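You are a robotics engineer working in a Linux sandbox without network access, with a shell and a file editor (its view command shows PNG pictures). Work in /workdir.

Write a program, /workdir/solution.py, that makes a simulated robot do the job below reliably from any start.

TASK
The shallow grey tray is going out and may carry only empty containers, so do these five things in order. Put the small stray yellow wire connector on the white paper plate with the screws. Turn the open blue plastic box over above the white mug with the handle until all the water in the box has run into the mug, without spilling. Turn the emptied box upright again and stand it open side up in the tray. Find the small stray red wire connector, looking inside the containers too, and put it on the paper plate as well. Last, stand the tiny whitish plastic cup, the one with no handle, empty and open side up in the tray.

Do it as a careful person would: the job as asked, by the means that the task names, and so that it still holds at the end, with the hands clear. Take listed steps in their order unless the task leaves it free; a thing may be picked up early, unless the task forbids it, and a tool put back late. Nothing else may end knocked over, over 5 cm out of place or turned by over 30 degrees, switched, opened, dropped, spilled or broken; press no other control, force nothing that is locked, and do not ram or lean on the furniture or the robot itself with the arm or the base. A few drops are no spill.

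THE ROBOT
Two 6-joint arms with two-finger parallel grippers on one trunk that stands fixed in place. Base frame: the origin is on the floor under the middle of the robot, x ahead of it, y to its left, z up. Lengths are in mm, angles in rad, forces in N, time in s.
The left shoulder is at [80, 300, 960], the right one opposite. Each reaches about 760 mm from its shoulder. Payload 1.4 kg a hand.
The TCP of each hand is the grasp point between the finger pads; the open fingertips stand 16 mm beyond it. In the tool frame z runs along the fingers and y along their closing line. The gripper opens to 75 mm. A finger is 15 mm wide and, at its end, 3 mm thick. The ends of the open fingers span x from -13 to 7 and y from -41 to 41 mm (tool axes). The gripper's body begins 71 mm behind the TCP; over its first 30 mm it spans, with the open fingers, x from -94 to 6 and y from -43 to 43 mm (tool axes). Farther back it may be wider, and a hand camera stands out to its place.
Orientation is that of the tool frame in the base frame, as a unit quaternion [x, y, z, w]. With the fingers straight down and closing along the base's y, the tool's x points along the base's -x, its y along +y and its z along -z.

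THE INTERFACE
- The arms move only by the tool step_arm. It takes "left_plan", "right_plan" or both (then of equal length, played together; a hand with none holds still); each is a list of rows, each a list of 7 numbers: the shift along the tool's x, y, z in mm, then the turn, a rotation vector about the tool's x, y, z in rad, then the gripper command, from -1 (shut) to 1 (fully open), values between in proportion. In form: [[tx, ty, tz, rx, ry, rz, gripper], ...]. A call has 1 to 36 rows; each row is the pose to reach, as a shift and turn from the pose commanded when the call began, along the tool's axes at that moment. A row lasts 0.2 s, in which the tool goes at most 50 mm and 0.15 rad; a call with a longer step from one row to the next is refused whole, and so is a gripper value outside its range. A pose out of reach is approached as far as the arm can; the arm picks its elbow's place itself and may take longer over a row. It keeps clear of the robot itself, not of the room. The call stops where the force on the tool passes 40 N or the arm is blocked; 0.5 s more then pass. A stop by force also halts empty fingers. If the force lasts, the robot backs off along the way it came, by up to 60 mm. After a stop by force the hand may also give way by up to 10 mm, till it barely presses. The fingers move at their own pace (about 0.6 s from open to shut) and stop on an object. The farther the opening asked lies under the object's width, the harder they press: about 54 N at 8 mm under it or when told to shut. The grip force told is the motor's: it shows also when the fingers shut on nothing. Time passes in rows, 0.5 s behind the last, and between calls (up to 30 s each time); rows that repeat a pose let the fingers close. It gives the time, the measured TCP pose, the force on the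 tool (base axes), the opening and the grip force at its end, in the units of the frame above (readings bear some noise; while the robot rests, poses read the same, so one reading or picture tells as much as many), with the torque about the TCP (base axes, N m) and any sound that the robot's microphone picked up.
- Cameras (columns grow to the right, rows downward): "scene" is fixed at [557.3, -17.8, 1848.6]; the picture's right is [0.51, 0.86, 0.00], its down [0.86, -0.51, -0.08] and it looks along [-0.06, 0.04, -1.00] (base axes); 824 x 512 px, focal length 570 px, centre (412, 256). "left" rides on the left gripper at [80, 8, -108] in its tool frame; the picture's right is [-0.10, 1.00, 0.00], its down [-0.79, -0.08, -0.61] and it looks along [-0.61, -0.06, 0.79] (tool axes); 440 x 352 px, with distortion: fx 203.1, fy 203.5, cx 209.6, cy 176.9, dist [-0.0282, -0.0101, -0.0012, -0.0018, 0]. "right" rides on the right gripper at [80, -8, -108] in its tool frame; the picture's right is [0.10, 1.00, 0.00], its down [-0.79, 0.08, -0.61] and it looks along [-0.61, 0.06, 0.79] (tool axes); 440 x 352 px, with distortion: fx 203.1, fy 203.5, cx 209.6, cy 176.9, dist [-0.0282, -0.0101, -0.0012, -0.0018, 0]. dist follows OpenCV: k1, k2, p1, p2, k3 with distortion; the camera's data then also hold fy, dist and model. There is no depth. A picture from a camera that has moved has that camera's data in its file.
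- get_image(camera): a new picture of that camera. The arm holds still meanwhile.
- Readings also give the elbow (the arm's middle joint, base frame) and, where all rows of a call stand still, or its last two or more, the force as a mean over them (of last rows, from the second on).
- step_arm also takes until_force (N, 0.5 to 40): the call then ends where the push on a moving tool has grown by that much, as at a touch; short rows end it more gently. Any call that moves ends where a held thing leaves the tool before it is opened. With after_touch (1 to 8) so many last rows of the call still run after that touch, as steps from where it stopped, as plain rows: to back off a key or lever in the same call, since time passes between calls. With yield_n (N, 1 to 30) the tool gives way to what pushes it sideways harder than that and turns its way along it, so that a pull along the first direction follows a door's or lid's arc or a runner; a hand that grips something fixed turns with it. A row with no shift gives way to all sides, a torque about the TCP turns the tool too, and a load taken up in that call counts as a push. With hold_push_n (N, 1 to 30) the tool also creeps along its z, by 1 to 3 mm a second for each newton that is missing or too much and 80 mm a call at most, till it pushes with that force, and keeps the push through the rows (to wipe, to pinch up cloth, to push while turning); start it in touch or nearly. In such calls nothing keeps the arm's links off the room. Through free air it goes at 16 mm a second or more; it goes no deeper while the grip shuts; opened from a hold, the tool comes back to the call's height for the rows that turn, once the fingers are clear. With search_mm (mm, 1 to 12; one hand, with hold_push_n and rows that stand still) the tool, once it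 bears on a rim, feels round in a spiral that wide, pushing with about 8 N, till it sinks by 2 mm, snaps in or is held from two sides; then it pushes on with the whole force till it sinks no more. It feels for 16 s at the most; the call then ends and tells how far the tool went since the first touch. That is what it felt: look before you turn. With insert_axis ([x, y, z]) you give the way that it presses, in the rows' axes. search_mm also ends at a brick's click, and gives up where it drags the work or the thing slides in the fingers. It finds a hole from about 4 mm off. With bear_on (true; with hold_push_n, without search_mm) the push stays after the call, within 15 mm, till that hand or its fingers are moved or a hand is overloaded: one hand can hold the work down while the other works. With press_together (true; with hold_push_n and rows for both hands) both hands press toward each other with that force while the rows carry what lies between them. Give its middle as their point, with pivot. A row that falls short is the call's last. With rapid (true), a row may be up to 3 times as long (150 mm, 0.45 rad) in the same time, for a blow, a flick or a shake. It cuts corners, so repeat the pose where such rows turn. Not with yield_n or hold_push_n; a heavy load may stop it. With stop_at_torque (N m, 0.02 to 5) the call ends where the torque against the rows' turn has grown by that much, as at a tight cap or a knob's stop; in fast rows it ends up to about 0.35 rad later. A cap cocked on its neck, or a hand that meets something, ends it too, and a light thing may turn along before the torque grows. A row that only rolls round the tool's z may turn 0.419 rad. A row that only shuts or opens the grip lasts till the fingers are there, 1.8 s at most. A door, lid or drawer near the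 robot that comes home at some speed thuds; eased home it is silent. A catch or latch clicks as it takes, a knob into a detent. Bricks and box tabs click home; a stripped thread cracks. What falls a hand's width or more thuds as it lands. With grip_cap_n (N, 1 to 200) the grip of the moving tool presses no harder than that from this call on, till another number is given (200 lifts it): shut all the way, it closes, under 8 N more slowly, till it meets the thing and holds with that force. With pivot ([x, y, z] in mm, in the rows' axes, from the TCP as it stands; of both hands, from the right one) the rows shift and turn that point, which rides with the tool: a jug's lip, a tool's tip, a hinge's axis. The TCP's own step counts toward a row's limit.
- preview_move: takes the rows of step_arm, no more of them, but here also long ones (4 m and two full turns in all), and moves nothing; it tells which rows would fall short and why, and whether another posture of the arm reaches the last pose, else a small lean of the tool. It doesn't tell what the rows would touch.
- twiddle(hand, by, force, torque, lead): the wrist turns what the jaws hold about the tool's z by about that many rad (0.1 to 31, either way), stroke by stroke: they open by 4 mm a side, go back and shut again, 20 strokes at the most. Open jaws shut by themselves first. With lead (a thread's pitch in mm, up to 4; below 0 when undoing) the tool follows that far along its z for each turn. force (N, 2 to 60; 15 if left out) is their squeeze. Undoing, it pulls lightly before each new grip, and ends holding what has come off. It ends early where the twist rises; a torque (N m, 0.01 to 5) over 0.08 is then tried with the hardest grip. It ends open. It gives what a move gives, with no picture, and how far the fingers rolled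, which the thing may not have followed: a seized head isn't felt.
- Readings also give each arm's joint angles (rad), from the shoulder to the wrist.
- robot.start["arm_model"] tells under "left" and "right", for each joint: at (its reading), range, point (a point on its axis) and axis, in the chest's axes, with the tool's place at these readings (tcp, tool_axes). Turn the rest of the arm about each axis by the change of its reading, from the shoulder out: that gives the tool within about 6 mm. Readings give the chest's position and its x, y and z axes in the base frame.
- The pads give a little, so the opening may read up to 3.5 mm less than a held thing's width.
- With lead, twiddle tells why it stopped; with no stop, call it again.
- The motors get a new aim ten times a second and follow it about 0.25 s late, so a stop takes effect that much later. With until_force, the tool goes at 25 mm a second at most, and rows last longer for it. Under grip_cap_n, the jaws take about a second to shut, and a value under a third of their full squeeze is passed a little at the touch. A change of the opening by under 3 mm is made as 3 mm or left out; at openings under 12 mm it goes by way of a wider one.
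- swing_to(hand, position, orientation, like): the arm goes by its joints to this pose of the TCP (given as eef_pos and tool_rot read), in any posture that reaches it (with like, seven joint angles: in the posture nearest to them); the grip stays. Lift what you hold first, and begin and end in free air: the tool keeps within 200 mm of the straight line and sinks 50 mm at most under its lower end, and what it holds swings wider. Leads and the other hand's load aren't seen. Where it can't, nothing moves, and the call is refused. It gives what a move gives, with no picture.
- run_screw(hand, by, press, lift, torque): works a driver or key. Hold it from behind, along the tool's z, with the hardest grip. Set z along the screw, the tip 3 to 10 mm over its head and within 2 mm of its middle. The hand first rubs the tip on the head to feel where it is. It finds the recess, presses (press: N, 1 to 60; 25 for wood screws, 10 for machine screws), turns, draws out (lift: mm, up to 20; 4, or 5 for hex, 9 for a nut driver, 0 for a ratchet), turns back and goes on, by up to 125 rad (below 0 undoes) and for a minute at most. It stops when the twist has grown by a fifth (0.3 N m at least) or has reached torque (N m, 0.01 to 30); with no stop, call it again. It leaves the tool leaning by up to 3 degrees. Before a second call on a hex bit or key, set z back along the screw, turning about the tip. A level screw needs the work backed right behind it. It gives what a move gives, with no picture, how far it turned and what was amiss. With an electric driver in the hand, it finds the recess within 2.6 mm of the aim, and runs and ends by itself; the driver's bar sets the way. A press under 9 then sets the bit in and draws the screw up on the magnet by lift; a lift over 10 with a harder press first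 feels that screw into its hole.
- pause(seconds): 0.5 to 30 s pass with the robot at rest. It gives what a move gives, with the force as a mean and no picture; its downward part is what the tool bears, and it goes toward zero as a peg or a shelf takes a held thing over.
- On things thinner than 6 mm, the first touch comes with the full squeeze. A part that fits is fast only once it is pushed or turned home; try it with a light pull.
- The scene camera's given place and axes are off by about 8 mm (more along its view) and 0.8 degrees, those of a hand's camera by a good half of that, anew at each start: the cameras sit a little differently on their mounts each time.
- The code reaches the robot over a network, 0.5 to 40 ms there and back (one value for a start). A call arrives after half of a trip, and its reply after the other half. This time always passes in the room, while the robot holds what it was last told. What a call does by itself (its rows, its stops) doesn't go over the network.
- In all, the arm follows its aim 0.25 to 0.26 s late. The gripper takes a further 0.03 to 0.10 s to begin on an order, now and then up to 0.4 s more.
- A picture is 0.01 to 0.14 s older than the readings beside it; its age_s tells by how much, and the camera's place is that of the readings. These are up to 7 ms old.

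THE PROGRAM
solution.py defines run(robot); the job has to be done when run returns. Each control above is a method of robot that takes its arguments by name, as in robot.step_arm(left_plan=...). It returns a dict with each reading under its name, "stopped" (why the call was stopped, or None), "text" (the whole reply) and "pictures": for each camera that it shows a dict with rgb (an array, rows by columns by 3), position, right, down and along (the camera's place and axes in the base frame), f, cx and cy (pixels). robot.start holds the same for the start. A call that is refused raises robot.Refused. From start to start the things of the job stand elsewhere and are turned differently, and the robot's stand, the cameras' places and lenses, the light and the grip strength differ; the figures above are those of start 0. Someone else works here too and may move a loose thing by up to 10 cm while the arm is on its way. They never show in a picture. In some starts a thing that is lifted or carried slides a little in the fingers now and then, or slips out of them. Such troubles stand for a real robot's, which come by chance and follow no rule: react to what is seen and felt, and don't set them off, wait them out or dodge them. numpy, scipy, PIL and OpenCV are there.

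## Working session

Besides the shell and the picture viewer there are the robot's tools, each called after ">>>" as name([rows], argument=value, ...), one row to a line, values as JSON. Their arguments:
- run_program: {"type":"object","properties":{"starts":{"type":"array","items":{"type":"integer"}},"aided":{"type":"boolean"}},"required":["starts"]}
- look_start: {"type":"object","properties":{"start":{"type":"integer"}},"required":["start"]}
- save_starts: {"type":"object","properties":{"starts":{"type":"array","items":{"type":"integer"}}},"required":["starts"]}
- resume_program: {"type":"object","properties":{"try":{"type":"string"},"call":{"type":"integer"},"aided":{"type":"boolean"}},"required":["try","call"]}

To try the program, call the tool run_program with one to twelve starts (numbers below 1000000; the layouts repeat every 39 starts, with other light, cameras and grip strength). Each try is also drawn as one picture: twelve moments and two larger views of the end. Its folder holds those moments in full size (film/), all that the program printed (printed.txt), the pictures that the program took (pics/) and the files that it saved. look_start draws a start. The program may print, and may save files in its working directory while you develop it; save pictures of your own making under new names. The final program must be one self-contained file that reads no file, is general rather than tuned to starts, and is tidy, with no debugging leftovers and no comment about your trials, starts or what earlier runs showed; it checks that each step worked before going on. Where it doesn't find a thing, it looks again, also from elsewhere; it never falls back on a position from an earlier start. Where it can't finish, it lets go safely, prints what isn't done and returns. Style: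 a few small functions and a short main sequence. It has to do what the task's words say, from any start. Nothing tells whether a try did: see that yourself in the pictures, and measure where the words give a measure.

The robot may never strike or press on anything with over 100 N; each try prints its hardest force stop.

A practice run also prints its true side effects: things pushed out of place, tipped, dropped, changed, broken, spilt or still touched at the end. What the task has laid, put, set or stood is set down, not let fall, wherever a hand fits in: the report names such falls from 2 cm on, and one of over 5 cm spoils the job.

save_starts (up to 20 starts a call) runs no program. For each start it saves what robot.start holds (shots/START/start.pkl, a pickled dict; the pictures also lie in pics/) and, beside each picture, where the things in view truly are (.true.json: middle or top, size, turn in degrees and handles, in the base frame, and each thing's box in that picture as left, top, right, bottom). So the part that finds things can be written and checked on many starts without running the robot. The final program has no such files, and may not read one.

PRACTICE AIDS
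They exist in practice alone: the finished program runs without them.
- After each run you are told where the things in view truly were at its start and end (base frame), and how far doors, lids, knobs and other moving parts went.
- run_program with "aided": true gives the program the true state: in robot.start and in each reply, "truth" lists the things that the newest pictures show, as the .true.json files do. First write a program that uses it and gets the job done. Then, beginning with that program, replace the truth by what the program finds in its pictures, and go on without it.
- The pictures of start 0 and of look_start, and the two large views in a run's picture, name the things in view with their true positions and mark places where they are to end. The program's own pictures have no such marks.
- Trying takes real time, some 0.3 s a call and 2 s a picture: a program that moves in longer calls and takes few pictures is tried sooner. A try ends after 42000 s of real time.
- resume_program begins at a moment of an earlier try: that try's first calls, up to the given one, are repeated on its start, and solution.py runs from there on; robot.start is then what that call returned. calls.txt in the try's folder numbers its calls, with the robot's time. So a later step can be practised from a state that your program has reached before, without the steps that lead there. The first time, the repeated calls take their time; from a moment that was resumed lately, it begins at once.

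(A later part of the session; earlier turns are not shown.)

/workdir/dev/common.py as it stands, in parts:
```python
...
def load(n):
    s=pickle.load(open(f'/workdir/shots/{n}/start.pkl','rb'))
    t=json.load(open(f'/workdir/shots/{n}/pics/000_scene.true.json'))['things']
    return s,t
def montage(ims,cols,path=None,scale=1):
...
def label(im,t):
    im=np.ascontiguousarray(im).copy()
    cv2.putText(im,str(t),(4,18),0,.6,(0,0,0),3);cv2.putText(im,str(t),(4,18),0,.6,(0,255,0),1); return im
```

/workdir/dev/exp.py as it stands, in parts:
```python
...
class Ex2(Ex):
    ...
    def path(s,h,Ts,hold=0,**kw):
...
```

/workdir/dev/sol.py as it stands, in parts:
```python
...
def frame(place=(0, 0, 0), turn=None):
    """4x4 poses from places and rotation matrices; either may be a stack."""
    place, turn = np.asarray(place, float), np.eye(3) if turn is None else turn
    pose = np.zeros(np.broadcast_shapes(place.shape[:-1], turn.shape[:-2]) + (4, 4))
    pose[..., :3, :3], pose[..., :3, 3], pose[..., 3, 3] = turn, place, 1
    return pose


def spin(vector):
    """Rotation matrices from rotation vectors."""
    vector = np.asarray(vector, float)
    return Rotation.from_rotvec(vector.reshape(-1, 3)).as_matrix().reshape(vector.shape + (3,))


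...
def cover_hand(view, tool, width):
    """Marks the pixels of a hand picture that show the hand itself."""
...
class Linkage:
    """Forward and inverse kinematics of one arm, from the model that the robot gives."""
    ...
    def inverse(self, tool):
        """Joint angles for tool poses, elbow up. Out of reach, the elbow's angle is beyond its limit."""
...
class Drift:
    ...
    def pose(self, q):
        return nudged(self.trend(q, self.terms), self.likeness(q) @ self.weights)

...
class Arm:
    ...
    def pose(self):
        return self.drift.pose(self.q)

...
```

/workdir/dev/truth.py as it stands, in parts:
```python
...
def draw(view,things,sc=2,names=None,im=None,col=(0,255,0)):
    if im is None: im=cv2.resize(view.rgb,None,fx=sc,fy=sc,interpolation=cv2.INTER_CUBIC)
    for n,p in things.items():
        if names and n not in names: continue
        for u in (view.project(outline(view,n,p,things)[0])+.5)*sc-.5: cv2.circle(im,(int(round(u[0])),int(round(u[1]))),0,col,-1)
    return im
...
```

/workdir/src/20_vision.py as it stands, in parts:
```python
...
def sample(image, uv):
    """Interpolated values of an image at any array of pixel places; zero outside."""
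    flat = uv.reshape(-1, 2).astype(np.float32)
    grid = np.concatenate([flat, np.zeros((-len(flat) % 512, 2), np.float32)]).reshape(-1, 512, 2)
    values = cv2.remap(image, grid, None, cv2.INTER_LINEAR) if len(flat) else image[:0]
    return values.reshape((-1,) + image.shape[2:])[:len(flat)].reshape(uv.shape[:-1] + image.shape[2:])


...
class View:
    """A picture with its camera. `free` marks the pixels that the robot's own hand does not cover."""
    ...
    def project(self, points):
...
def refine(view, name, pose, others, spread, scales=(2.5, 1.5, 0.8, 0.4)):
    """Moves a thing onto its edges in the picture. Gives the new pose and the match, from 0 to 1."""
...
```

View /workdir/runs/008_start0/film.png

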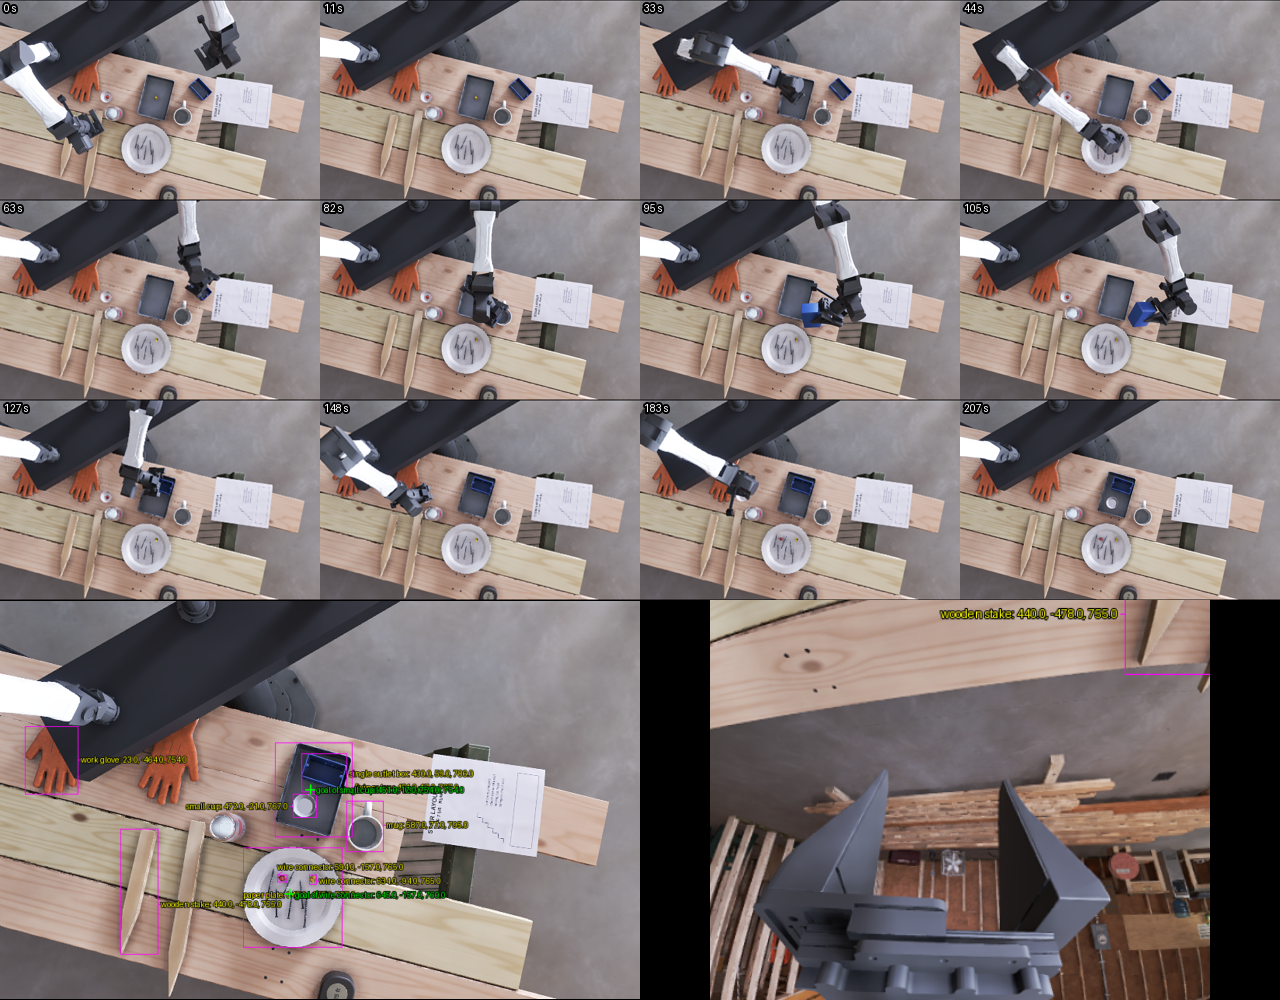

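```bash
cd /workdir/dev; head -c 1700 ../runs/008_start0/printed.txt; cat > show.py <<'E'
import sys
from truth import *; from common import *
np.set_printoptions(precision=1,suppress=True,linewidth=200)
def getlog(run): return pickle.load(open(f'/workdir/runs/{run}/log.pkl','rb'))
def pics(L):
    n=0; out={}
    for k,a,r in L[1:]:
        if k=='mark': continue
        n+=1
        if k=='get_image': out[n]=(a['camera'],r)
    return out
def looks(L): return {r['n']:r for k,a,r in L if k=='mark' and a=='look'}
def lookview(m,P):
    v=View(P[m['n']][1]['pictures'][m['side']]); v.pose=m['cam']; cover_hand(v,m['tool'],m['width']); return v
if __name__=='__main__':
    L=getlog(sys.argv[1]); P=pics(L); K=looks(L); ims=[]; sc=float(sys.argv[2])
    for n in map(int,sys.argv[3:]):
        c,r=P[n]; im=r['pictures'][c]['rgb']
        if c=='scene':
            v=View(r['pictures'][c]); G=np.dstack(np.meshgrid(np.linspace(250,760,352),np.linspace(-270,370,440),indexing='ij')); im=sample(v.rgb,v.project(np.dstack([G,np.full(G.shape[:2],800)])))
        im=cv2.resize(im,None,fx=sc,fy=sc,interpolation=cv2.INTER_CUBIC)
        if n in K and c!='scene':
            m=K[n]; th=dict(m['things'])
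            if m['load']: th[m['load']]=m['tool']@m['held']
            im=draw(lookview(m,P),th,sc,im=im)
        ims.append(label(im,n))
    montage(ims,max(1,int(1800/(440*sc))),'../out/a.png')
E
python3 - <<'E'
import sys; sys.path.insert(0,'.')
from show import *
L=getlog('008_start0'); P=pics(L)
for n,(c,r) in P.items():
    if 44<=n<=86 and 'truth' in r:
        b=[x for x in r['truth'] if x['name']=='single outlet box']; print(n,c,[{k:v for k,v in x.items() if k not in('name','box','size')} for x in b] if c!='scene' or 1 else '', [x['name'] for x in r['truth'] if 'wat' in x['name']])
E
python3 show.py 008_start0 1 41 48 50 52 55 58 61 64 67 70 73 75 62 65 77 82
```

```text
11 11  look l 113 [8.  5.5 3. ] 1.7 w 75.0
11 11  look r 220 [7.9 4.4 0.4] 4.2 w 75.0
11 11 HOLD yellow right 0.4 [ 15. -36.   0.]
13 21  look r 177 [-0.1 -0.5 -1.3] 0.3 w 26.4
13 21   sight yellow 0.75 [-6.  0.] 0.0
17 27  slide [ 1.8 -1.8 -1.1] [-2.5, -1.8, -0.4]
18 27  look r 174 [-1.1  0.4  0.1] 0.3 w 26.4
18 27   sight yellow 0.71 [-4. -2.] 0.0
21 31  slide [-0.   1.  -0.2] [0.4, 0.9, 0.2]
22 31  look r 131 [-0.2 -1.  -0.3] 0.2 w 26.4
23 33  grip (0, 15) 11.5 10.2
24 36  slide [ 0.2 -1.7 -3.3] [0.1, -0.4, -3.1]
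25 36  look r 195 [-0.4 -0.3 -0.3] 0.1 w 11.5
27 39  look r 96 [-3.9 -0.2 -0.4] 0.4 w 11.5
27 39   sight plate 0.50 [ 0.4 -0.8] 0.0
29 42  slide [-0.4  1.  -0.2] [-4.2, -1.8, 0.4]
30 42  look r 57 [ 1.9  1.1 -0.7] 0.2 w 11.5
31 44  grip (26,) 26.4 0.0
32 46  slide [-1.1 -0.1 -8.6] [0.7, 0.1, -2.1]
33 46  look r 92 [-0.3 -2.1 -0.2] 0.1 w 26.4
33 46   sight yellow 0.71 [4.2 2.7] -15.0
34 52 HOLD box left 1.8 [ -0. -50.   0.]
36 58  look l 138 [-2.8 -0.7 -2.9] 0.5 w 75.0
36 58   sight box 0.58 [ 0.4 -0.2] -0.5
40 63  slide [ 0.8  0.6 -0.1] [3.6, -0.9, 0.2]
41 63  look l 144 [-0.2 -1.9 -0.5] 0.3 w 75.0
41 63   sight box 0.57 [1.5 0.1] -0.4
43 67  slide [-0.2 -0.2  0.7] [-0.9, -0.9, 2.8]
44 67  look l 124 [0.6 0.1 0.8] 0.7 w 75.0
45 69  grip (0, 200) 56.4 53.7
47 72  slide [ 1.6 -0.3  2.9] [1.2, -0.4, -2.4]
48 72  look l 117 [-0.4 -0.9 -0.6] 0.2 w 56.4
50 78  look l 52 [-1.9  1.2 -6.6] 0.5 w 56.4
75 114  look l 37 [ 0.9 -0.6 -0.2] 0.2 w 56.4
77 117  look l 68 [ 1.3 -2.3 -0.5] 0.7 w 56.4
77 117   sight tray 0.56 [-0.   0.3] -0.1
81 122  slide [5.3 2.2 6.3] [-0.7, 2.6, 14.4]
82 122  look l 70 [ 1.4 -0.9  1.4] 0.8 w 56.4
83 124  grip (75.0,) 75.0 0.1
85 127  slide [-044 left [{'centre': [535.0, 207.0, 782.0], 'yaw': -78.0, 'tilt': 0, 'foot_top_z': [747.0, 817.0]}] []
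48 left [{'centre': [538.0, 205.0, 895.0], 'yaw': -81.0, 'tilt': 4, 'foot_top_z': [857.0, 934.0]}] []
50 left [{'centre': [567.0, 18.0, 885.0], 'yaw': -70.0, 'tilt': 3, 'foot_top_z': [847.0, 923.0]}] []
52 left [{'centre': [556.0, 6.0, 896.0], 'yaw': -68.0, 'tilt': 18, 'foot_top_z': [846.0, 946.0]}] []
53 scene [{'centre': [556.0, 6.0, 896.0], 'yaw': -68.0, 'tilt': 18, 'foot_top_z': [846.0, 946.0]}] []
55 left [{'centre': [560.0, 4.0, 895.0], 'yaw': -63.0, 'tilt': 39, 'foot_top_z': [834.0, 956.0]}] []
56 scene [{'centre': [560.0, 4.0, 895.0], 'yaw': -63.0, 'tilt': 39, 'foot_top_z': [834.0, 956.0]}] []
58 left [{'centre': [563.0, 10.0, 899.0], 'yaw': -53.0, 'tilt': 59, 'foot_top_z': [834.0, 963.0]}] []
59 scene [{'centre': [563.0, 10.0, 899.0], 'yaw': -53.0, 'tilt': 59, 'foot_top_z': [834.0, 963.0]}] []
61 left [{'centre': [570.0, 20.0, 905.0], 'yaw': -36.0, 'tilt': 80, 'foot_top_z': [845.0, 964.0]}] []
62 scene [{'centre': [570.0, 20.0, 905.0], 'yaw': -36.0, 'tilt': 80, 'foot_top_z': [845.0, 964.0]}] []
64 left [{'centre': [578.0, 38.0, 912.0], 'yaw': -17.0, 'tilt': 101, 'foot_top_z': [852.0, 973.0]}] []
65 scene [{'centre': [578.0, 38.0, 912.0], 'yaw': -17.0, 'tilt': 101, 'foot_top_z': [852.0, 973.0]}] []
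67 left [{'centre': [586.0, 58.0, 912.0], 'yaw': -2.0, 'tilt': 123, 'foot_top_z': [847.0, 977.0]}] []
68 scene [{'centre': [586.0, 58.0, 912.0], 'yaw': -2.0, 'tilt': 123, 'foot_top_z': [847.0, 977.0]}] []
70 left [{'centre': [587.0, 59.0, 919.0], 'yaw': -3.0, 'tilt': 123, 'foot_top_z': [854.0, 984.0]}] []
71 scene [{'centre': [587.0, 59.0, 919.0], 'yaw': -3.0, 'tilt': 123, 'foot_top_z': [854.0, 984.0]}] []
73 left [{'centre': [587.0, 59.0, 919.0], 'yaw': -3.0, 'tilt': 123, 'foot_top_z': [855.0, 984.0]}] []
75 left [{'centre': [564.0, 18.0, 885.0], 'yaw': -71.0, 'tilt': 5, 'foot_top_z': [846.0, 924.0]}] []
77 left [{'centre': [429.0, 41.0, 836.0], 'yaw': -46.0, 'tilt': 6, 'foot_top_z': [795.0, 876.0]}] []
82 left [{'centre': [431.0, 47.0, 787.0], 'yaw': -47.0, 'tilt': 0, 'foot_top_z': [751.0, 822.0]}] []
86 left [{'centre': [430.0, 59.0, 786.0], 'yaw': -49.0, 'tilt': 0, 'foot_top_z': [751.0, 821.0]}] []
```

View /workdir/out/a.png

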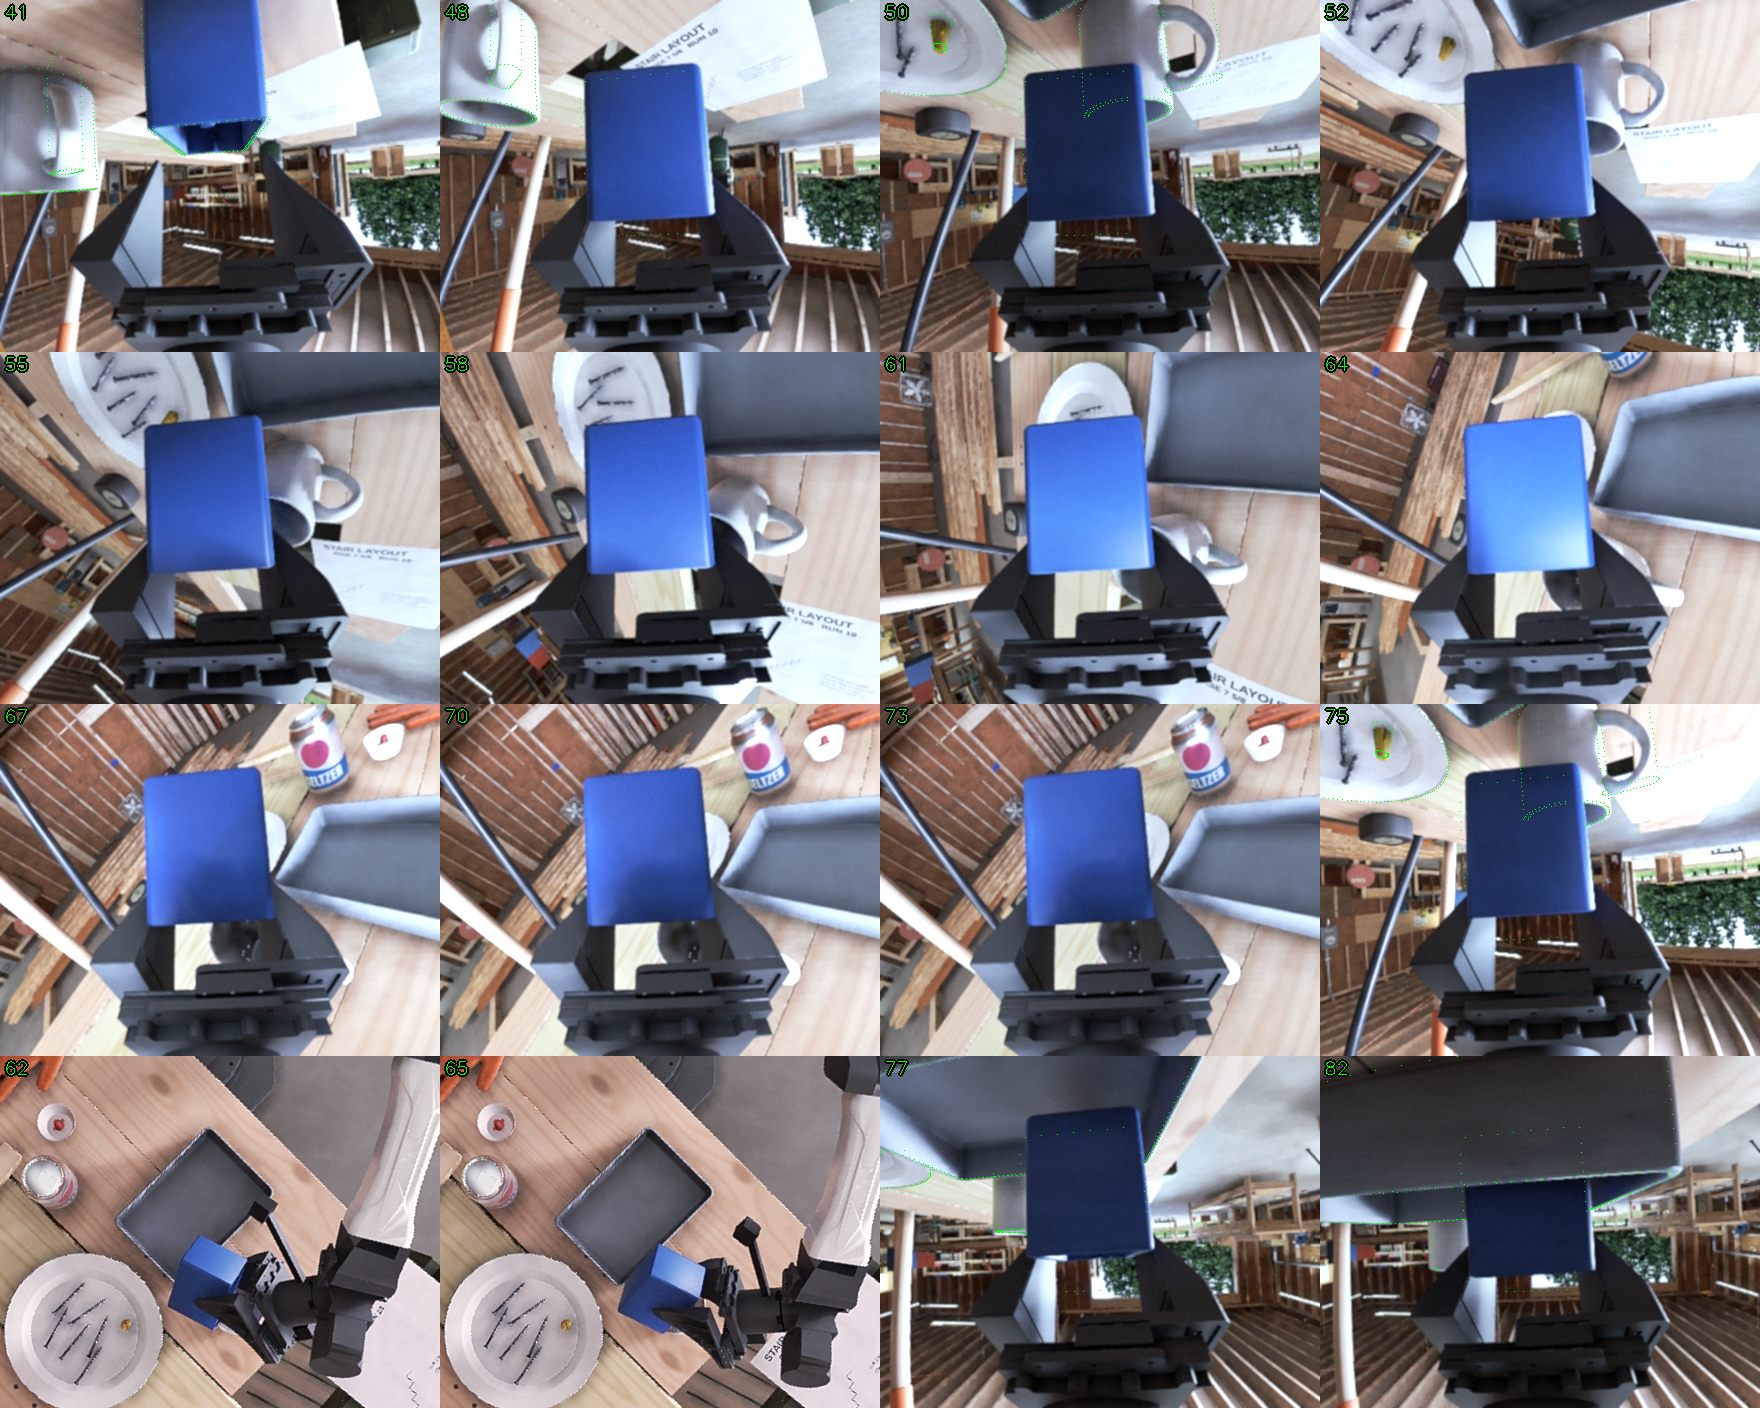

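```bash
cd /workdir/dev; ls ../runs/008_start0 ../runs/008_start0/film; cat > t.py <<'E'
from show import *
L=getlog('008_start0'); P=pics(L); K=looks(L); ims=[]
for n in(36,41,44,48,50,75,77):
    m=K[n]; v=View(P[n][1]['pictures']['left']); v.pose=inv(m['tool'])@m['cam']
    held=m['held'] if m['load'] else inv(m['tool'])@m['things']['box']
    cover_hand(v,np.eye(4),m['width']); v.free[:200]=1
    p,mt=refine(v,'box',held,{},[6,3,6,.03,.06,.03],(5,3,1.5,.8,.4)); print(n,'%.2f'%mt,gap(held,p)[:3],np.degrees(gap(held,p)[3:]),p[:3,3])
    if n in(44,48): ims.append(draw(v,{'box':p},1.5,im=draw(v,{'box':held},1.5,col=(255,0,0))))
import glob
for f in (sorted(glob.glob('../runs/008_start0/film/*'))[i] for i in(1,11)):
    im=cv2.imread(f)[...,::-1]; print(f,im.shape); s=im.shape[1]/824; ims.append(cv2.resize(im[int(170*s):int(330*s),int(350*s):int(550*s)],(660,528),interpolation=cv2.INTER_CUBIC))
montage(ims,2,'../out/a.png')
# lag
for side in('left','right'):
    link=Linkage(L[0][2],side); import kin; cmd=kin.pose(L[0][2],side); q0=link.inverse(cmd); rows=[]
    for k,a,r in L[1:]:
        if k=='step_arm' and side+'_plan' in a:
            d=np.array(a[side+'_plan'][-1]); cmd=cmd@frame(d[:3],spin(d[3:6])); q=link.inverse(kin.pose(r,side)); rows.append(np.r_[q-q0,link.inverse(cmd)-q,q]); q0=q
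    R=np.degrees(np.array(rows))
    for r in R[np.abs(R[:,:6]).max(1)>3][:14]: print(side[0],np.sign(np.round(r[:6])).astype(int),r[6:12].round(1),r[12:].round())
E
python3 t.py
```

```text
../runs/008_start0:
calls.txt
film
film.png
log.pkl
pics
printed.txt
solution.py

../runs/008_start0/film:
00_0s.png
01_11s.png
02_33s.png
03_44s.png
04_63s.png
05_82s.png
06_95s.png
07_105s.png
08_127s.png
09_148s.png
10_183s.png
11_207s.png
36 0.55 [-8.   2.6 28.3] [-1.   3.2 -0.3] [105.9   1.3 130.5]
41 0.59 [-1.2  0.6  2.3] [-0.8  0.   0.3] [68.6  2.2 62.8]
44 0.64 [-3.3 -1.3 -0.1] [ 1.4 -3.9 -0.2] [28.7 -0.7 29.4]
48 0.68 [-2.1 -0.6  4.2] [ 2.3 -6.5  1.2] [30.2 -0.6 32.6]
50 0.63 [0.7 0.6 6.1] [-0.1 -1.8  0.5] [33.   0.6 34.5]
75 0.66 [1.4 0.7 9.7] [-0.6 -2.6  0.1] [33.6  0.7 38.1]
77 0.52 [ 3.2  3.7 10.3] [-2.7 -5.4 -0. ] [35.5  3.7 38.7]
../runs/008_start0/film/01_11s.png (400, 640, 3)
../runs/008_start0/film/11_207s.png (400, 640, 3)
l [-1 -1 -1  1  0  1] [-0.2 -0.8 -0.5  0.3 -0.1 -0.2] [-30.  21.  84.  63.  90.   0.]
l [-1 -1 -1  1  0 -1] [-0.3 -0.7 -0.   0.  -0.4 -0.2] [-60.  15.  73.  66.  90.  -0.]
l [ 1  1  1 -1  1  1] [ 0.4  0.5  0.3 -0.3  0.4  0.2] [ 16.  22. 109.   4. 111.  18.]
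l [ 0  1  1 -1  0 -1] [ 0.3  0.7  0.3 -0.2  0.4 -0.1] [ 17.  29. 114.  -9. 111.  17.]
l [ 0  1  1 -1  0  0] [-0.3  0.5  0.4 -0.5 -0.6 -0.3] [ 16.  37. 115. -18. 110.  17.]
l [ 0 -1 -1  1  0  0] [ 0.1 -1.3 -0.9 -0.3  0.3  0.1] [ 16.  23. 108.   5. 109.  17.]
l [ 1  1 -1  1  1  1] [ 0.2  0.6 -1.3 -0.3  0.9  0.6] [ 37.  53.  55.  39. 130.  44.]
l [-1  0 -1  1 -1  1] [-0.3 -1.2 -0.1 -0.9 -0.4  0.3] [ 32.  53.  49.  49. 110.  52.]
l [-1  0  1 -1 -1  1] [-0.2  0.2 -0.1 -0.6 -0.5  0.2] [25. 52. 51. 46. 88. 57.]
l [-1  1 -1  0 -1  1] [-0.3  0.5 -1.  -0.1 -1.2  0.7] [19. 56. 49. 46. 68. 61.]
l [-1  1 -1  0 -1  1] [-0.4  0.1  0.2 -0.9 -1.4  0.7] [13. 63. 44. 47. 47. 67.]
l [-1  1 -1 -1 -1  1] [-0.3  0.9 -1.4  0.8 -1.4  0. ] [ 9. 70. 43. 40. 27. 76.]
l [-1  1  1 -1 -1  1] [-0.2 -0.7 -0.2 -1.2 -1.3  1.2] [  6.  72.  57.  -3.  10. 112.]
l [ 1 -1  1  1  1 -1] [ 0.3  0.3  0.1 -0.5  0.6 -0.3] [ 37.  52.  56.  39. 129.  43.]
r [-1 -1 -1  1  1  1] [-0.3 -0.4 -0.7  0.3 -0.4 -0.1] [-30.  21.  84.  63.  91.   0.]
r [-1 -1 -1  1 -1  0] [-0.4 -0.1 -1.   0.6 -0.3 -0.1] [-60.  14.  75.  66.  89.   0.]
r [ 1  1  1 -1  1  1] [ 0.3  0.5  0.5 -0.6  0.1  0.3] [ 40.  38.  90.  22. 103.  20.]
r [ 1  1  1 -1  0  1] [ 0.2  0.6  0.4 -0.4 -0.1  0.1] [ 40.  41.  93.  16. 103.  21.]
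r [ 0  1  1 -1 -1  0] [ 0.1  0.4  0.4 -0.6 -0.3  0.2] [ 40.  45.  96.  11. 103.  21.]
r [ 0 -1 -1  1  0  0] [ 0.2 -1.1 -0.1  0.  -0.1 -0.3] [ 40.  37.  92.  22. 103.  20.]
r [-1  1 -1  1 -1 -1] [-0.2  0.4  0.3 -0.9 -0.5 -0.5] [ 18.  62.  47.  38.  82. -10.]
r [ 0  1  1 -1  0 -1] [-0.1  1.3 -0.7  0.4 -0.3 -0.2] [ 17.  67.  53.  28.  82. -11.]
r [ 0 -1 -1  1  0  0] [ 0.1 -1.3 -0.1  0.2 -0.2 -0.2] [ 18.  67.  41.  41.  82. -11.]
r [-1 -1  1  1  1  1] [-0.2 -0.4  0.2 -0.1  0.   0.1] [-61.  14.  75.  65.  89.   0.]
r [ 1 -1  1 -1 -1 -1] [ 0.1  0.6 -0.7  0.  -0.5 -0.6] [ 12.   8. 130.  32.  63. -60.]
r [-1  1  1 -1  0 -1] [-0.3  0.4  0.3 -0.  -0.5 -0.5] [ 10.  13. 134.  23.  62. -62.]
r [ 0  1  1 -1  0  1] [ 0.1  0.5  0.6 -0.7 -0.3  0.2] [ 11.  19. 136.  14.  62. -61.]
r [ 0 -1 -1  1  0 -1] [-0.1 -0.4 -0.8  0.8 -0.3 -0.5] [ 11.   7. 131.  31.  63. -62.]
```

View /workdir/out/a.png

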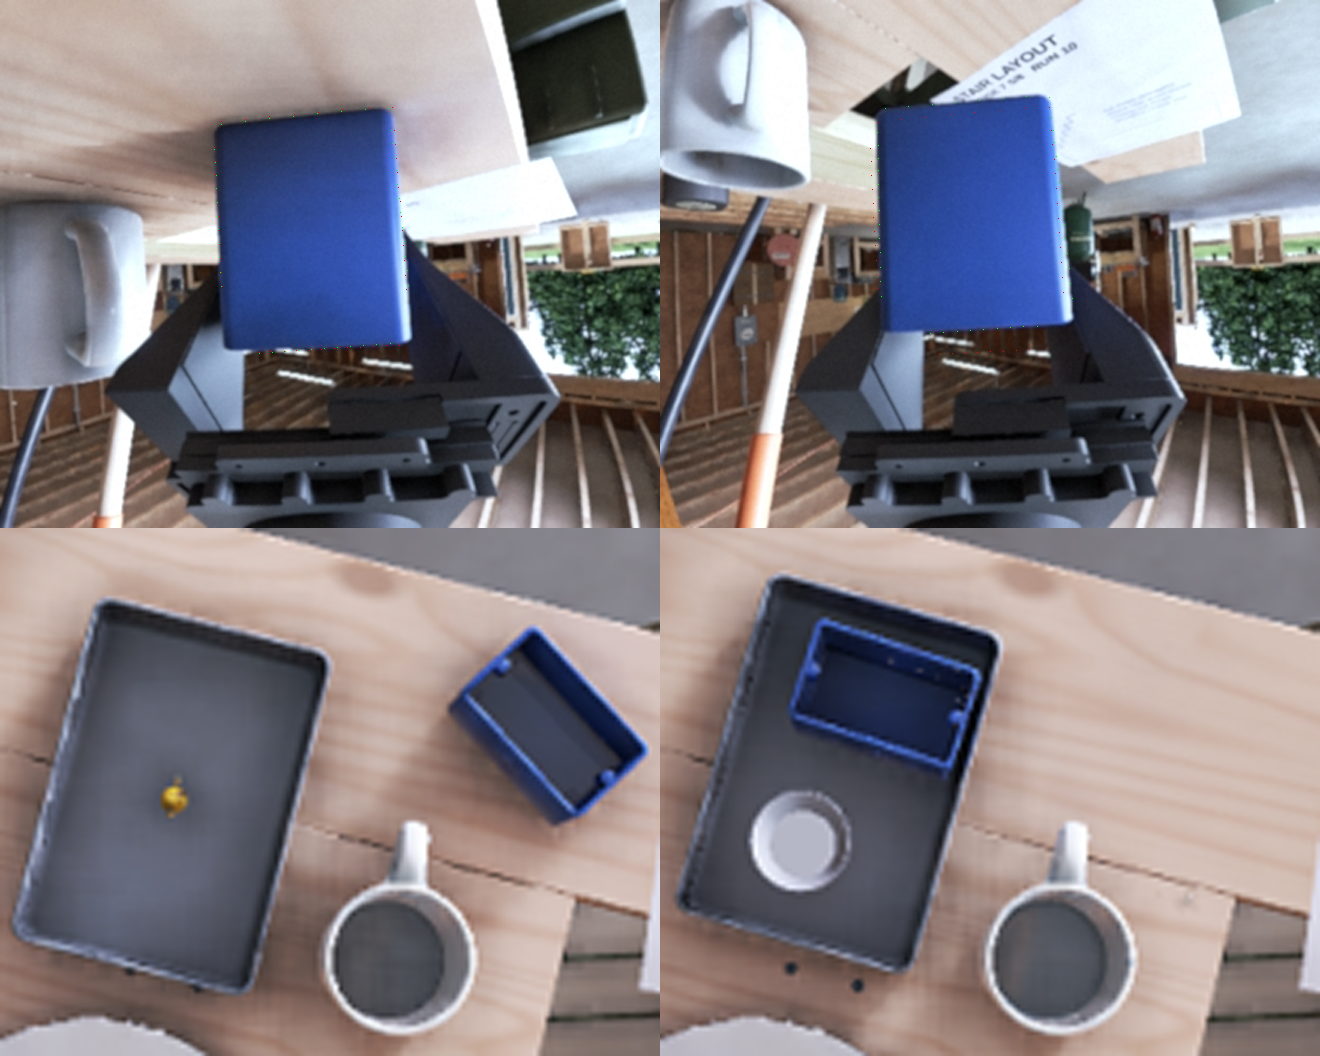

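```bash
cd /workdir; wc -l src/*.py dev/*.py; cat src/10_base.py src/20_vision.py
```

```text
   152 src/10_base.py
   166 src/20_vision.py
    55 src/25_track.py
   132 src/27_find.py
    56 src/30_hand.py
    53 src/35_kin.py
    42 src/38_drift.py
   156 src/40_arm.py
   129 src/50_plan.py
    63 src/60_steps.py
    16 dev/ana.py
     6 dev/build.py
    17 dev/common.py
    22 dev/errm.py
    50 dev/exp.py
    46 dev/fing.py
    75 dev/gt.py
    34 dev/harness.py
    16 dev/hooks.py
    37 dev/kin.py
    23 dev/plan_t.py
    27 dev/show.py
  1004 dev/sol.py
    25 dev/study.py
    45 dev/study2.py
    20 dev/t.py
    28 dev/trk.py
    30 dev/truth.py
  2525 total
import copy
from collections import namedtuple

import cv2
import numpy as np
from scipy.optimize import least_squares
from scipy.spatial.transform import Rotation

BENCH = 747.0                       # height of the bench top
UP = np.array([0.0, 0.0, 1.0])
RNG = np.random.default_rng(0)


class Failed(Exception):
    """A step did not work."""


# ---------------------------------------------------------------- geometry

def frame(place=(0, 0, 0), turn=None):
    """4x4 poses from places and rotation matrices; either may be a stack."""
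    place, turn = np.asarray(place, float), np.eye(3) if turn is None else turn
    pose = np.zeros(np.broadcast_shapes(place.shape[:-1], turn.shape[:-2]) + (4, 4))
    pose[..., :3, :3], pose[..., :3, 3], pose[..., 3, 3] = turn, place, 1
    return pose


def spin(vector):
    """Rotation matrices from rotation vectors."""
    vector = np.asarray(vector, float)
    return Rotation.from_rotvec(vector.reshape(-1, 3)).as_matrix().reshape(vector.shape + (3,))


def about(axis, angle):
    return spin(np.multiply.outer(angle, np.eye(3)['xyz'.index(axis)]))


def rotvec(matrix):
    return Rotation.from_matrix(matrix.reshape(-1, 3, 3)).as_rotvec().reshape(matrix.shape[:-1])


def inv(pose):
    return np.linalg.inv(pose)


def norm(vector):
    return np.linalg.norm(vector, axis=-1)


def unit(vector):
    return vector / (norm(vector)[..., None] + 1e-9)


def apply(pose, points):
    """Points (n, 3) carried by one pose or by a stack of poses."""
    return points @ np.swapaxes(pose[..., :3, :3], -1, -2) + pose[..., None, :3, 3]


def nudged(pose, change):
    """The pose shifted by change[:3] and turned about its own origin by change[3:], in base axes."""
    change = np.asarray(change, float)
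    return frame(pose[..., :3, 3] + change[..., :3], spin(change[..., 3:]) @ pose[..., :3, :3])


def gap(pose, goal):
    """The change that nudges pose onto goal."""
    turn = rotvec(goal[..., :3, :3] @ np.swapaxes(pose[..., :3, :3], -1, -2))
    return np.concatenate([goal[..., :3, 3] - pose[..., :3, 3], turn], -1)


def shifted(pose, shift):
    return frame(pose[..., :3, 3] + shift, pose[..., :3, :3])


def between(start, goal, share):
    """Poses on the straight way from start to goal."""
    return nudged(start, np.multiply.outer(share, gap(start, goal)))


def heading(pose):
    return np.arctan2(pose[..., 1, 0], pose[..., 0, 0])


class Shape:
    """An upright solid: a rectangle (half sides a, b) rounded by a radius that goes from foot to top."""

    def __init__(self, a, b, foot, top, height, wall=0.0, floor=None):
        self.a, self.b, self.foot, self.top, self.height = a, b, foot, top, height
        self.wall, self.floor = wall, floor
        self.reach = np.hypot(a, b) + max(foot, top)

    def ring(self, z, inset=0.0, count=64):
        """Evenly spaced points of the outline at height z, and their outward normals."""
        angle = np.linspace(0, 2 * np.pi, 81) + 0.01
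        normal = np.c_[np.cos(angle), np.sin(angle)]
        core = np.sign(normal) * [self.a, self.b]
        run = np.r_[0, np.cumsum(norm(np.diff(core + self.top * normal, axis=0)))]
        at = np.linspace(0, run[-1], count, endpoint=False)
        core, normal = (np.c_[np.interp(at, run, v[:, 0]), np.interp(at, run, v[:, 1])] for v in (core, normal))
        normal = unit(normal)
        return np.c_[core + (self.radius(z) - inset) * normal, np.full(count, z)], np.c_[normal, np.zeros(count)]

    def radius(self, z):
        return self.foot + (self.top - self.foot) * np.clip(z / self.height, 0, 1)

    def beside(self, p):
        """Level distance of points from the outer wall, negative inside."""
        x, y = np.abs(p[..., 0]) - self.a, np.abs(p[..., 1]) - self.b
        core = np.hypot(np.maximum(x, 0), np.maximum(y, 0)) + np.minimum(np.maximum(x, y), 0)
        return core - self.radius(p[..., 2])

    def distance(self, p, hollow=True):
        """Distance of points from the solid, or from its wall and floor if it is a container."""
        side, over = self.beside(p), p[..., 2] - self.height
        if hollow and self.floor is not None:
            floor = np.maximum(side, p[..., 2] - self.floor)
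            side = np.maximum(side, -side - self.wall)
            return np.minimum(floor, np.hypot(np.maximum(side, 0), np.maximum(over, 0)))
        return np.hypot(np.maximum(side, 0), np.maximum(over, 0)) + np.minimum(np.maximum(side, over), 0)

    def skin(self, count=24, levels=4):
        return np.concatenate([self.ring(z, count=count)[0] for z in np.linspace(0, self.height, levels)])

    def edges(self, eye):
        """Points and tangents of the edges that show from eye (all in the shape's own frame)."""
        count = int(np.clip(1.5 * self.reach, 40, 140))
        (top, normal), foot = self.ring(self.height, count=count), self.ring(0, count=count)[0]
        tangent, rise = np.cross(UP, normal), top - foot
        front = np.sum(np.cross(tangent, rise) * (eye - foot), 1) > 0
        rim = np.ones(count, bool) if eye[2] > self.height else front
        parts = [(top[rim], tangent[rim]), (foot[front][::2], tangent[front][::2])]
        if self.wall and eye[2] > self.height:
            parts.append((self.ring(self.height, self.wall, count)[0], tangent))
        along = np.linspace(0.1, 0.9, int(self.height / 5))[:, None]
        for i in np.flatnonzero(front != np.roll(front, 1)):
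            i = i if front[i] else i - 1
            parts.append((foot[i] + along * rise[i], np.tile(unit(rise[i]), (len(along), 1))))
        return [np.concatenate(part) for part in zip(*parts)]


CONNECTOR = Shape(0, 0, 8, 5, 26)
SHAPES = {
    'tray': Shape(88, 58, 11.6, 11.6, 40, wall=2, floor=4),
    'plate': Shape(0, 0, 85, 117.7, 19, floor=4),
    'box': Shape(43.5, 24.5, 4, 4, 70, wall=2.5, floor=3),
    'mug': Shape(0, 0, 39, 39, 95, wall=4, floor=6),
    'handle': Shape(14, 0, 7, 7, 82),
    'cup': Shape(0, 0, 19, 28, 31, wall=0.8, floor=4),
    'can': Shape(0, 0, 33, 33, 122),
    'yellow': CONNECTOR,
    'red': CONNECTOR,
}


# ---------------------------------------------------------------- pictures

def sample(image, uv):
    """Interpolated values of an image at any array of pixel places; zero outside."""
    flat = uv.reshape(-1, 2).astype(np.float32)
    grid = np.concatenate([flat, np.zeros((-len(flat) % 512, 2), np.float32)]).reshape(-1, 512, 2)
    values = cv2.remap(image, grid, None, cv2.INTER_LINEAR) if len(flat) else image[:0]
    return values.reshape((-1,) + image.shape[2:])[:len(flat)].reshape(uv.shape[:-1] + image.shape[2:])


def blur(image, sigma):
    return cv2.GaussianBlur(image.astype(np.float32), (0, 0), sigma)


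def edge_field(rgb, sigma):
    """Edge strength (0 to 1) times the cosine and sine of twice the edge's normal direction."""
    image = blur(np.sqrt(rgb.astype(np.float32) + 4), sigma)
    gx, gy = (cv2.Sobel(image, -1, *order) * (0.5 + sigma) / 8 for order in ((1, 0), (0, 1)))
    field = np.dstack([(gx * gx - gy * gy).sum(2), 2 * (gx * gy).sum(2)])
    strength = np.sqrt(norm(field))[..., None] + 1e-6
    return (field / strength / (strength + 1.2)).astype(np.float32)


def doubled(tangent):
    """The direction of a tangent in the picture, in the terms of edge_field."""
    x, y = unit(tangent).T
    return np.c_[y * y - x * x, -2 * x * y].astype(np.float32)


class View:
    """A picture with its camera. `free` marks the pixels that the robot's own hand does not cover."""

    def __init__(self, picture):
        axes = np.array([picture['right'], picture['down'], picture['along']]).T
        self.pose = frame(picture['position'], spin(rotvec(axes)))
        self.rgb = np.asarray(picture['rgb'])
        self.focal = np.array([picture['f'], picture.get('fy', picture['f'])])
        self.centre = np.array([picture['cx'], picture['cy']]) - 0.5
        self.dist = np.asarray(picture.get('dist', np.zeros(5)), float)
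        self.free = np.ones(self.rgb.shape[:2], np.float32)
        self.fields = {}

    @property
    def eye(self):
        return self.pose[:3, 3]

    def project(self, points):
        local = (points - self.eye) @ self.pose[:3, :3]
        x, y = (local[..., i] / np.maximum(local[..., 2], 1) for i in (0, 1))
        k1, k2, p1, p2, k3 = self.dist
        r = np.minimum(x * x + y * y, 3)
        uv = np.stack([x * k + 2 * p1 * x * y + p2 * (r + 2 * x * x), y * k + p1 * (r + 2 * y * y) + 2 * p2 * x * y], -1)
        return np.clip(uv * self.focal + self.centre, -2000, 2000)

    def rays(self, uv):
        flat = ((uv - self.centre) / self.focal).reshape(-1, 1, 2)
        flat = cv2.undistortPoints(flat, np.eye(3), self.dist).reshape(uv.shape)
        return np.concatenate([flat, np.ones(uv.shape[:-1] + (1,))], -1) @ self.pose[:3, :3].T

    def at_height(self, uv, z):
        rays = self.rays(np.asarray(uv, float))
        return self.eye + rays * ((z - self.eye[2]) / np.minimum(rays[..., 2:], -0.02))

    def shows(self, points):
        return sample(self.free, self.project(points)) > 0.99

    def edges(self, sigma):
        if sigma not in self.fields:
            self.fields[sigma] = edge_field(self.rgb, sigma)
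        return self.fields[sigma]

    def cover(self, points, margin=4, mask=None):
        """Takes the picture of a convex body out of the free pixels, or out of another mask."""
        points = points[(points - self.eye) @ self.pose[:3, 2] > 5]
        if len(points):
            hull, mask = cv2.convexHull(np.round(self.project(points)).astype(np.int32)), self.free if mask is None else mask
            cv2.fillConvexPoly(mask, hull, 0)
            cv2.polylines(mask, [hull], True, 0, 2 * margin + 1)

    def uncovered(self, things, margin=2):
        """The free pixels that show none of these things."""
        mask = self.free.copy()
        for name, pose in things.items():
            self.cover(apply(pose, SHAPES[name].skin(levels=2)), margin, mask)
        return mask


def hidden(points, eye, things):
    """Which points lie behind one of the things, seen from eye."""
    result = np.zeros(len(points), bool)
    for name, pose in things.items():
        shape = SHAPES[name]
        local, target = apply(inv(pose), points), apply(inv(pose), eye[None])[0]
        way = unit(target - local)
        nearest = np.sum(([0, 0, shape.height / 2] - local) * way, 1)
        steps = np.maximum(nearest[:, None] + np.linspace(-1, 1, 15) * np.hypot(shape.reach, shape.height / 2), 0)
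        inside = shape.distance(local[:, None] + steps[..., None] * way[:, None], hollow=False).min(1) < 0
        result |= inside & (shape.distance(local, hollow=False) > 1.5)
    return result


def outline(view, name, pose, others):
    """Points and tangents of the edges of a thing that this view should show."""
    points, tangents = SHAPES[name].edges(apply(inv(pose), view.eye[None])[0])
    points, tangents = apply(pose, points), tangents @ pose[:3, :3].T
    keep = view.shows(points) & ~hidden(points, view.eye, {n: p for n, p in others.items() if n != name})
    return points[keep], tangents[keep]


def flow(view, points, pivot):
    """Pixel motion of points (n, 2, 6) for a shift and a turn about pivot."""
    moves = [np.broadcast_to(e, points.shape) for e in np.eye(3)] + [np.cross(e, points - pivot) for e in np.eye(3)]
    here = view.project(points)
    return np.stack([(view.project(points + 1e-3 * move) - here) * 1e3 for move in moves], -1)


class EdgeCue:
    """Scores small rigid motions of model edges by how well they then lie on the picture's edges."""

    def __init__(self, view, points, tangents, pivot):
        self.view, self.uv, self.flow = view, view.project(points), flow(view, points, pivot)
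        step = view.project(points + tangents) - self.uv
        self.direction, self.weight = doubled(step), np.clip(norm(step), 0.15, 1).astype(np.float32)

    def matches(self, changes, scale):
        uv = self.uv + (changes @ self.flow.reshape(-1, 6).T).reshape(len(changes), -1, 2)
        field = sample(self.view.edges(max(scale, 0.8)), uv)
        return np.maximum(field[..., 0] * self.direction[:, 0] + field[..., 1] * self.direction[:, 1], 0)

    def score(self, changes, scale):
        return self.matches(changes, scale) @ self.weight


def align(cues, spread, scales):
    """The rigid motion (shift, turn) that suits the cues best, by annealing from coarse to fine pixel scales.

    spread is the standard deviation that each of the six parts is expected to have.
    """
    spread = np.asarray(spread, float)
    motion = np.concatenate([cue.flow for cue in cues]).reshape(-1, 6) * spread
    stiffness = motion.T @ motion / max(len(motion), 1)
    best = np.zeros((1, 6))
    trials = RNG.normal(size=(int(150 * scales[0] ** 2), 6))
    for scale in np.repeat(scales, 3):
        trials = np.concatenate([best, trials])
        scores = sum(cue.score(trials * spread, scale) for cue in cues) - 0.25 * np.sum(trials ** 2, 1)
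        best = trials[np.argsort(-scores)[:int(4 + 10 * scale)]]
        steps = np.linalg.cholesky(np.linalg.inv(4 * np.eye(6) + 9 * stiffness / scale ** 2))
        trials = best[RNG.integers(len(best), size=200)] + RNG.normal(size=(200, 6)) @ steps.T
    return best[:3].mean(0) * spread


def refine(view, name, pose, others, spread, scales=(2.5, 1.5, 0.8, 0.4)):
    """Moves a thing onto its edges in the picture. Gives the new pose and the match, from 0 to 1."""
    match, spread = 0.0, np.array(spread) * [1, 1, 1, 1, 1, SHAPES[name].a > 0 or spread[3] > 0]
    for part in (scales[:-1], scales[-2:]):
        points, tangents = outline(view, name, pose, others)
        if len(points) < 15:
            return pose, 0.0
        cue = EdgeCue(view, points, tangents, pose[:3, 3])
        change = align([cue], spread, part)
        pose, match = nudged(pose, change), cue.score(change[None], 1.0)[0] / cue.weight.sum()
    return pose, match
```

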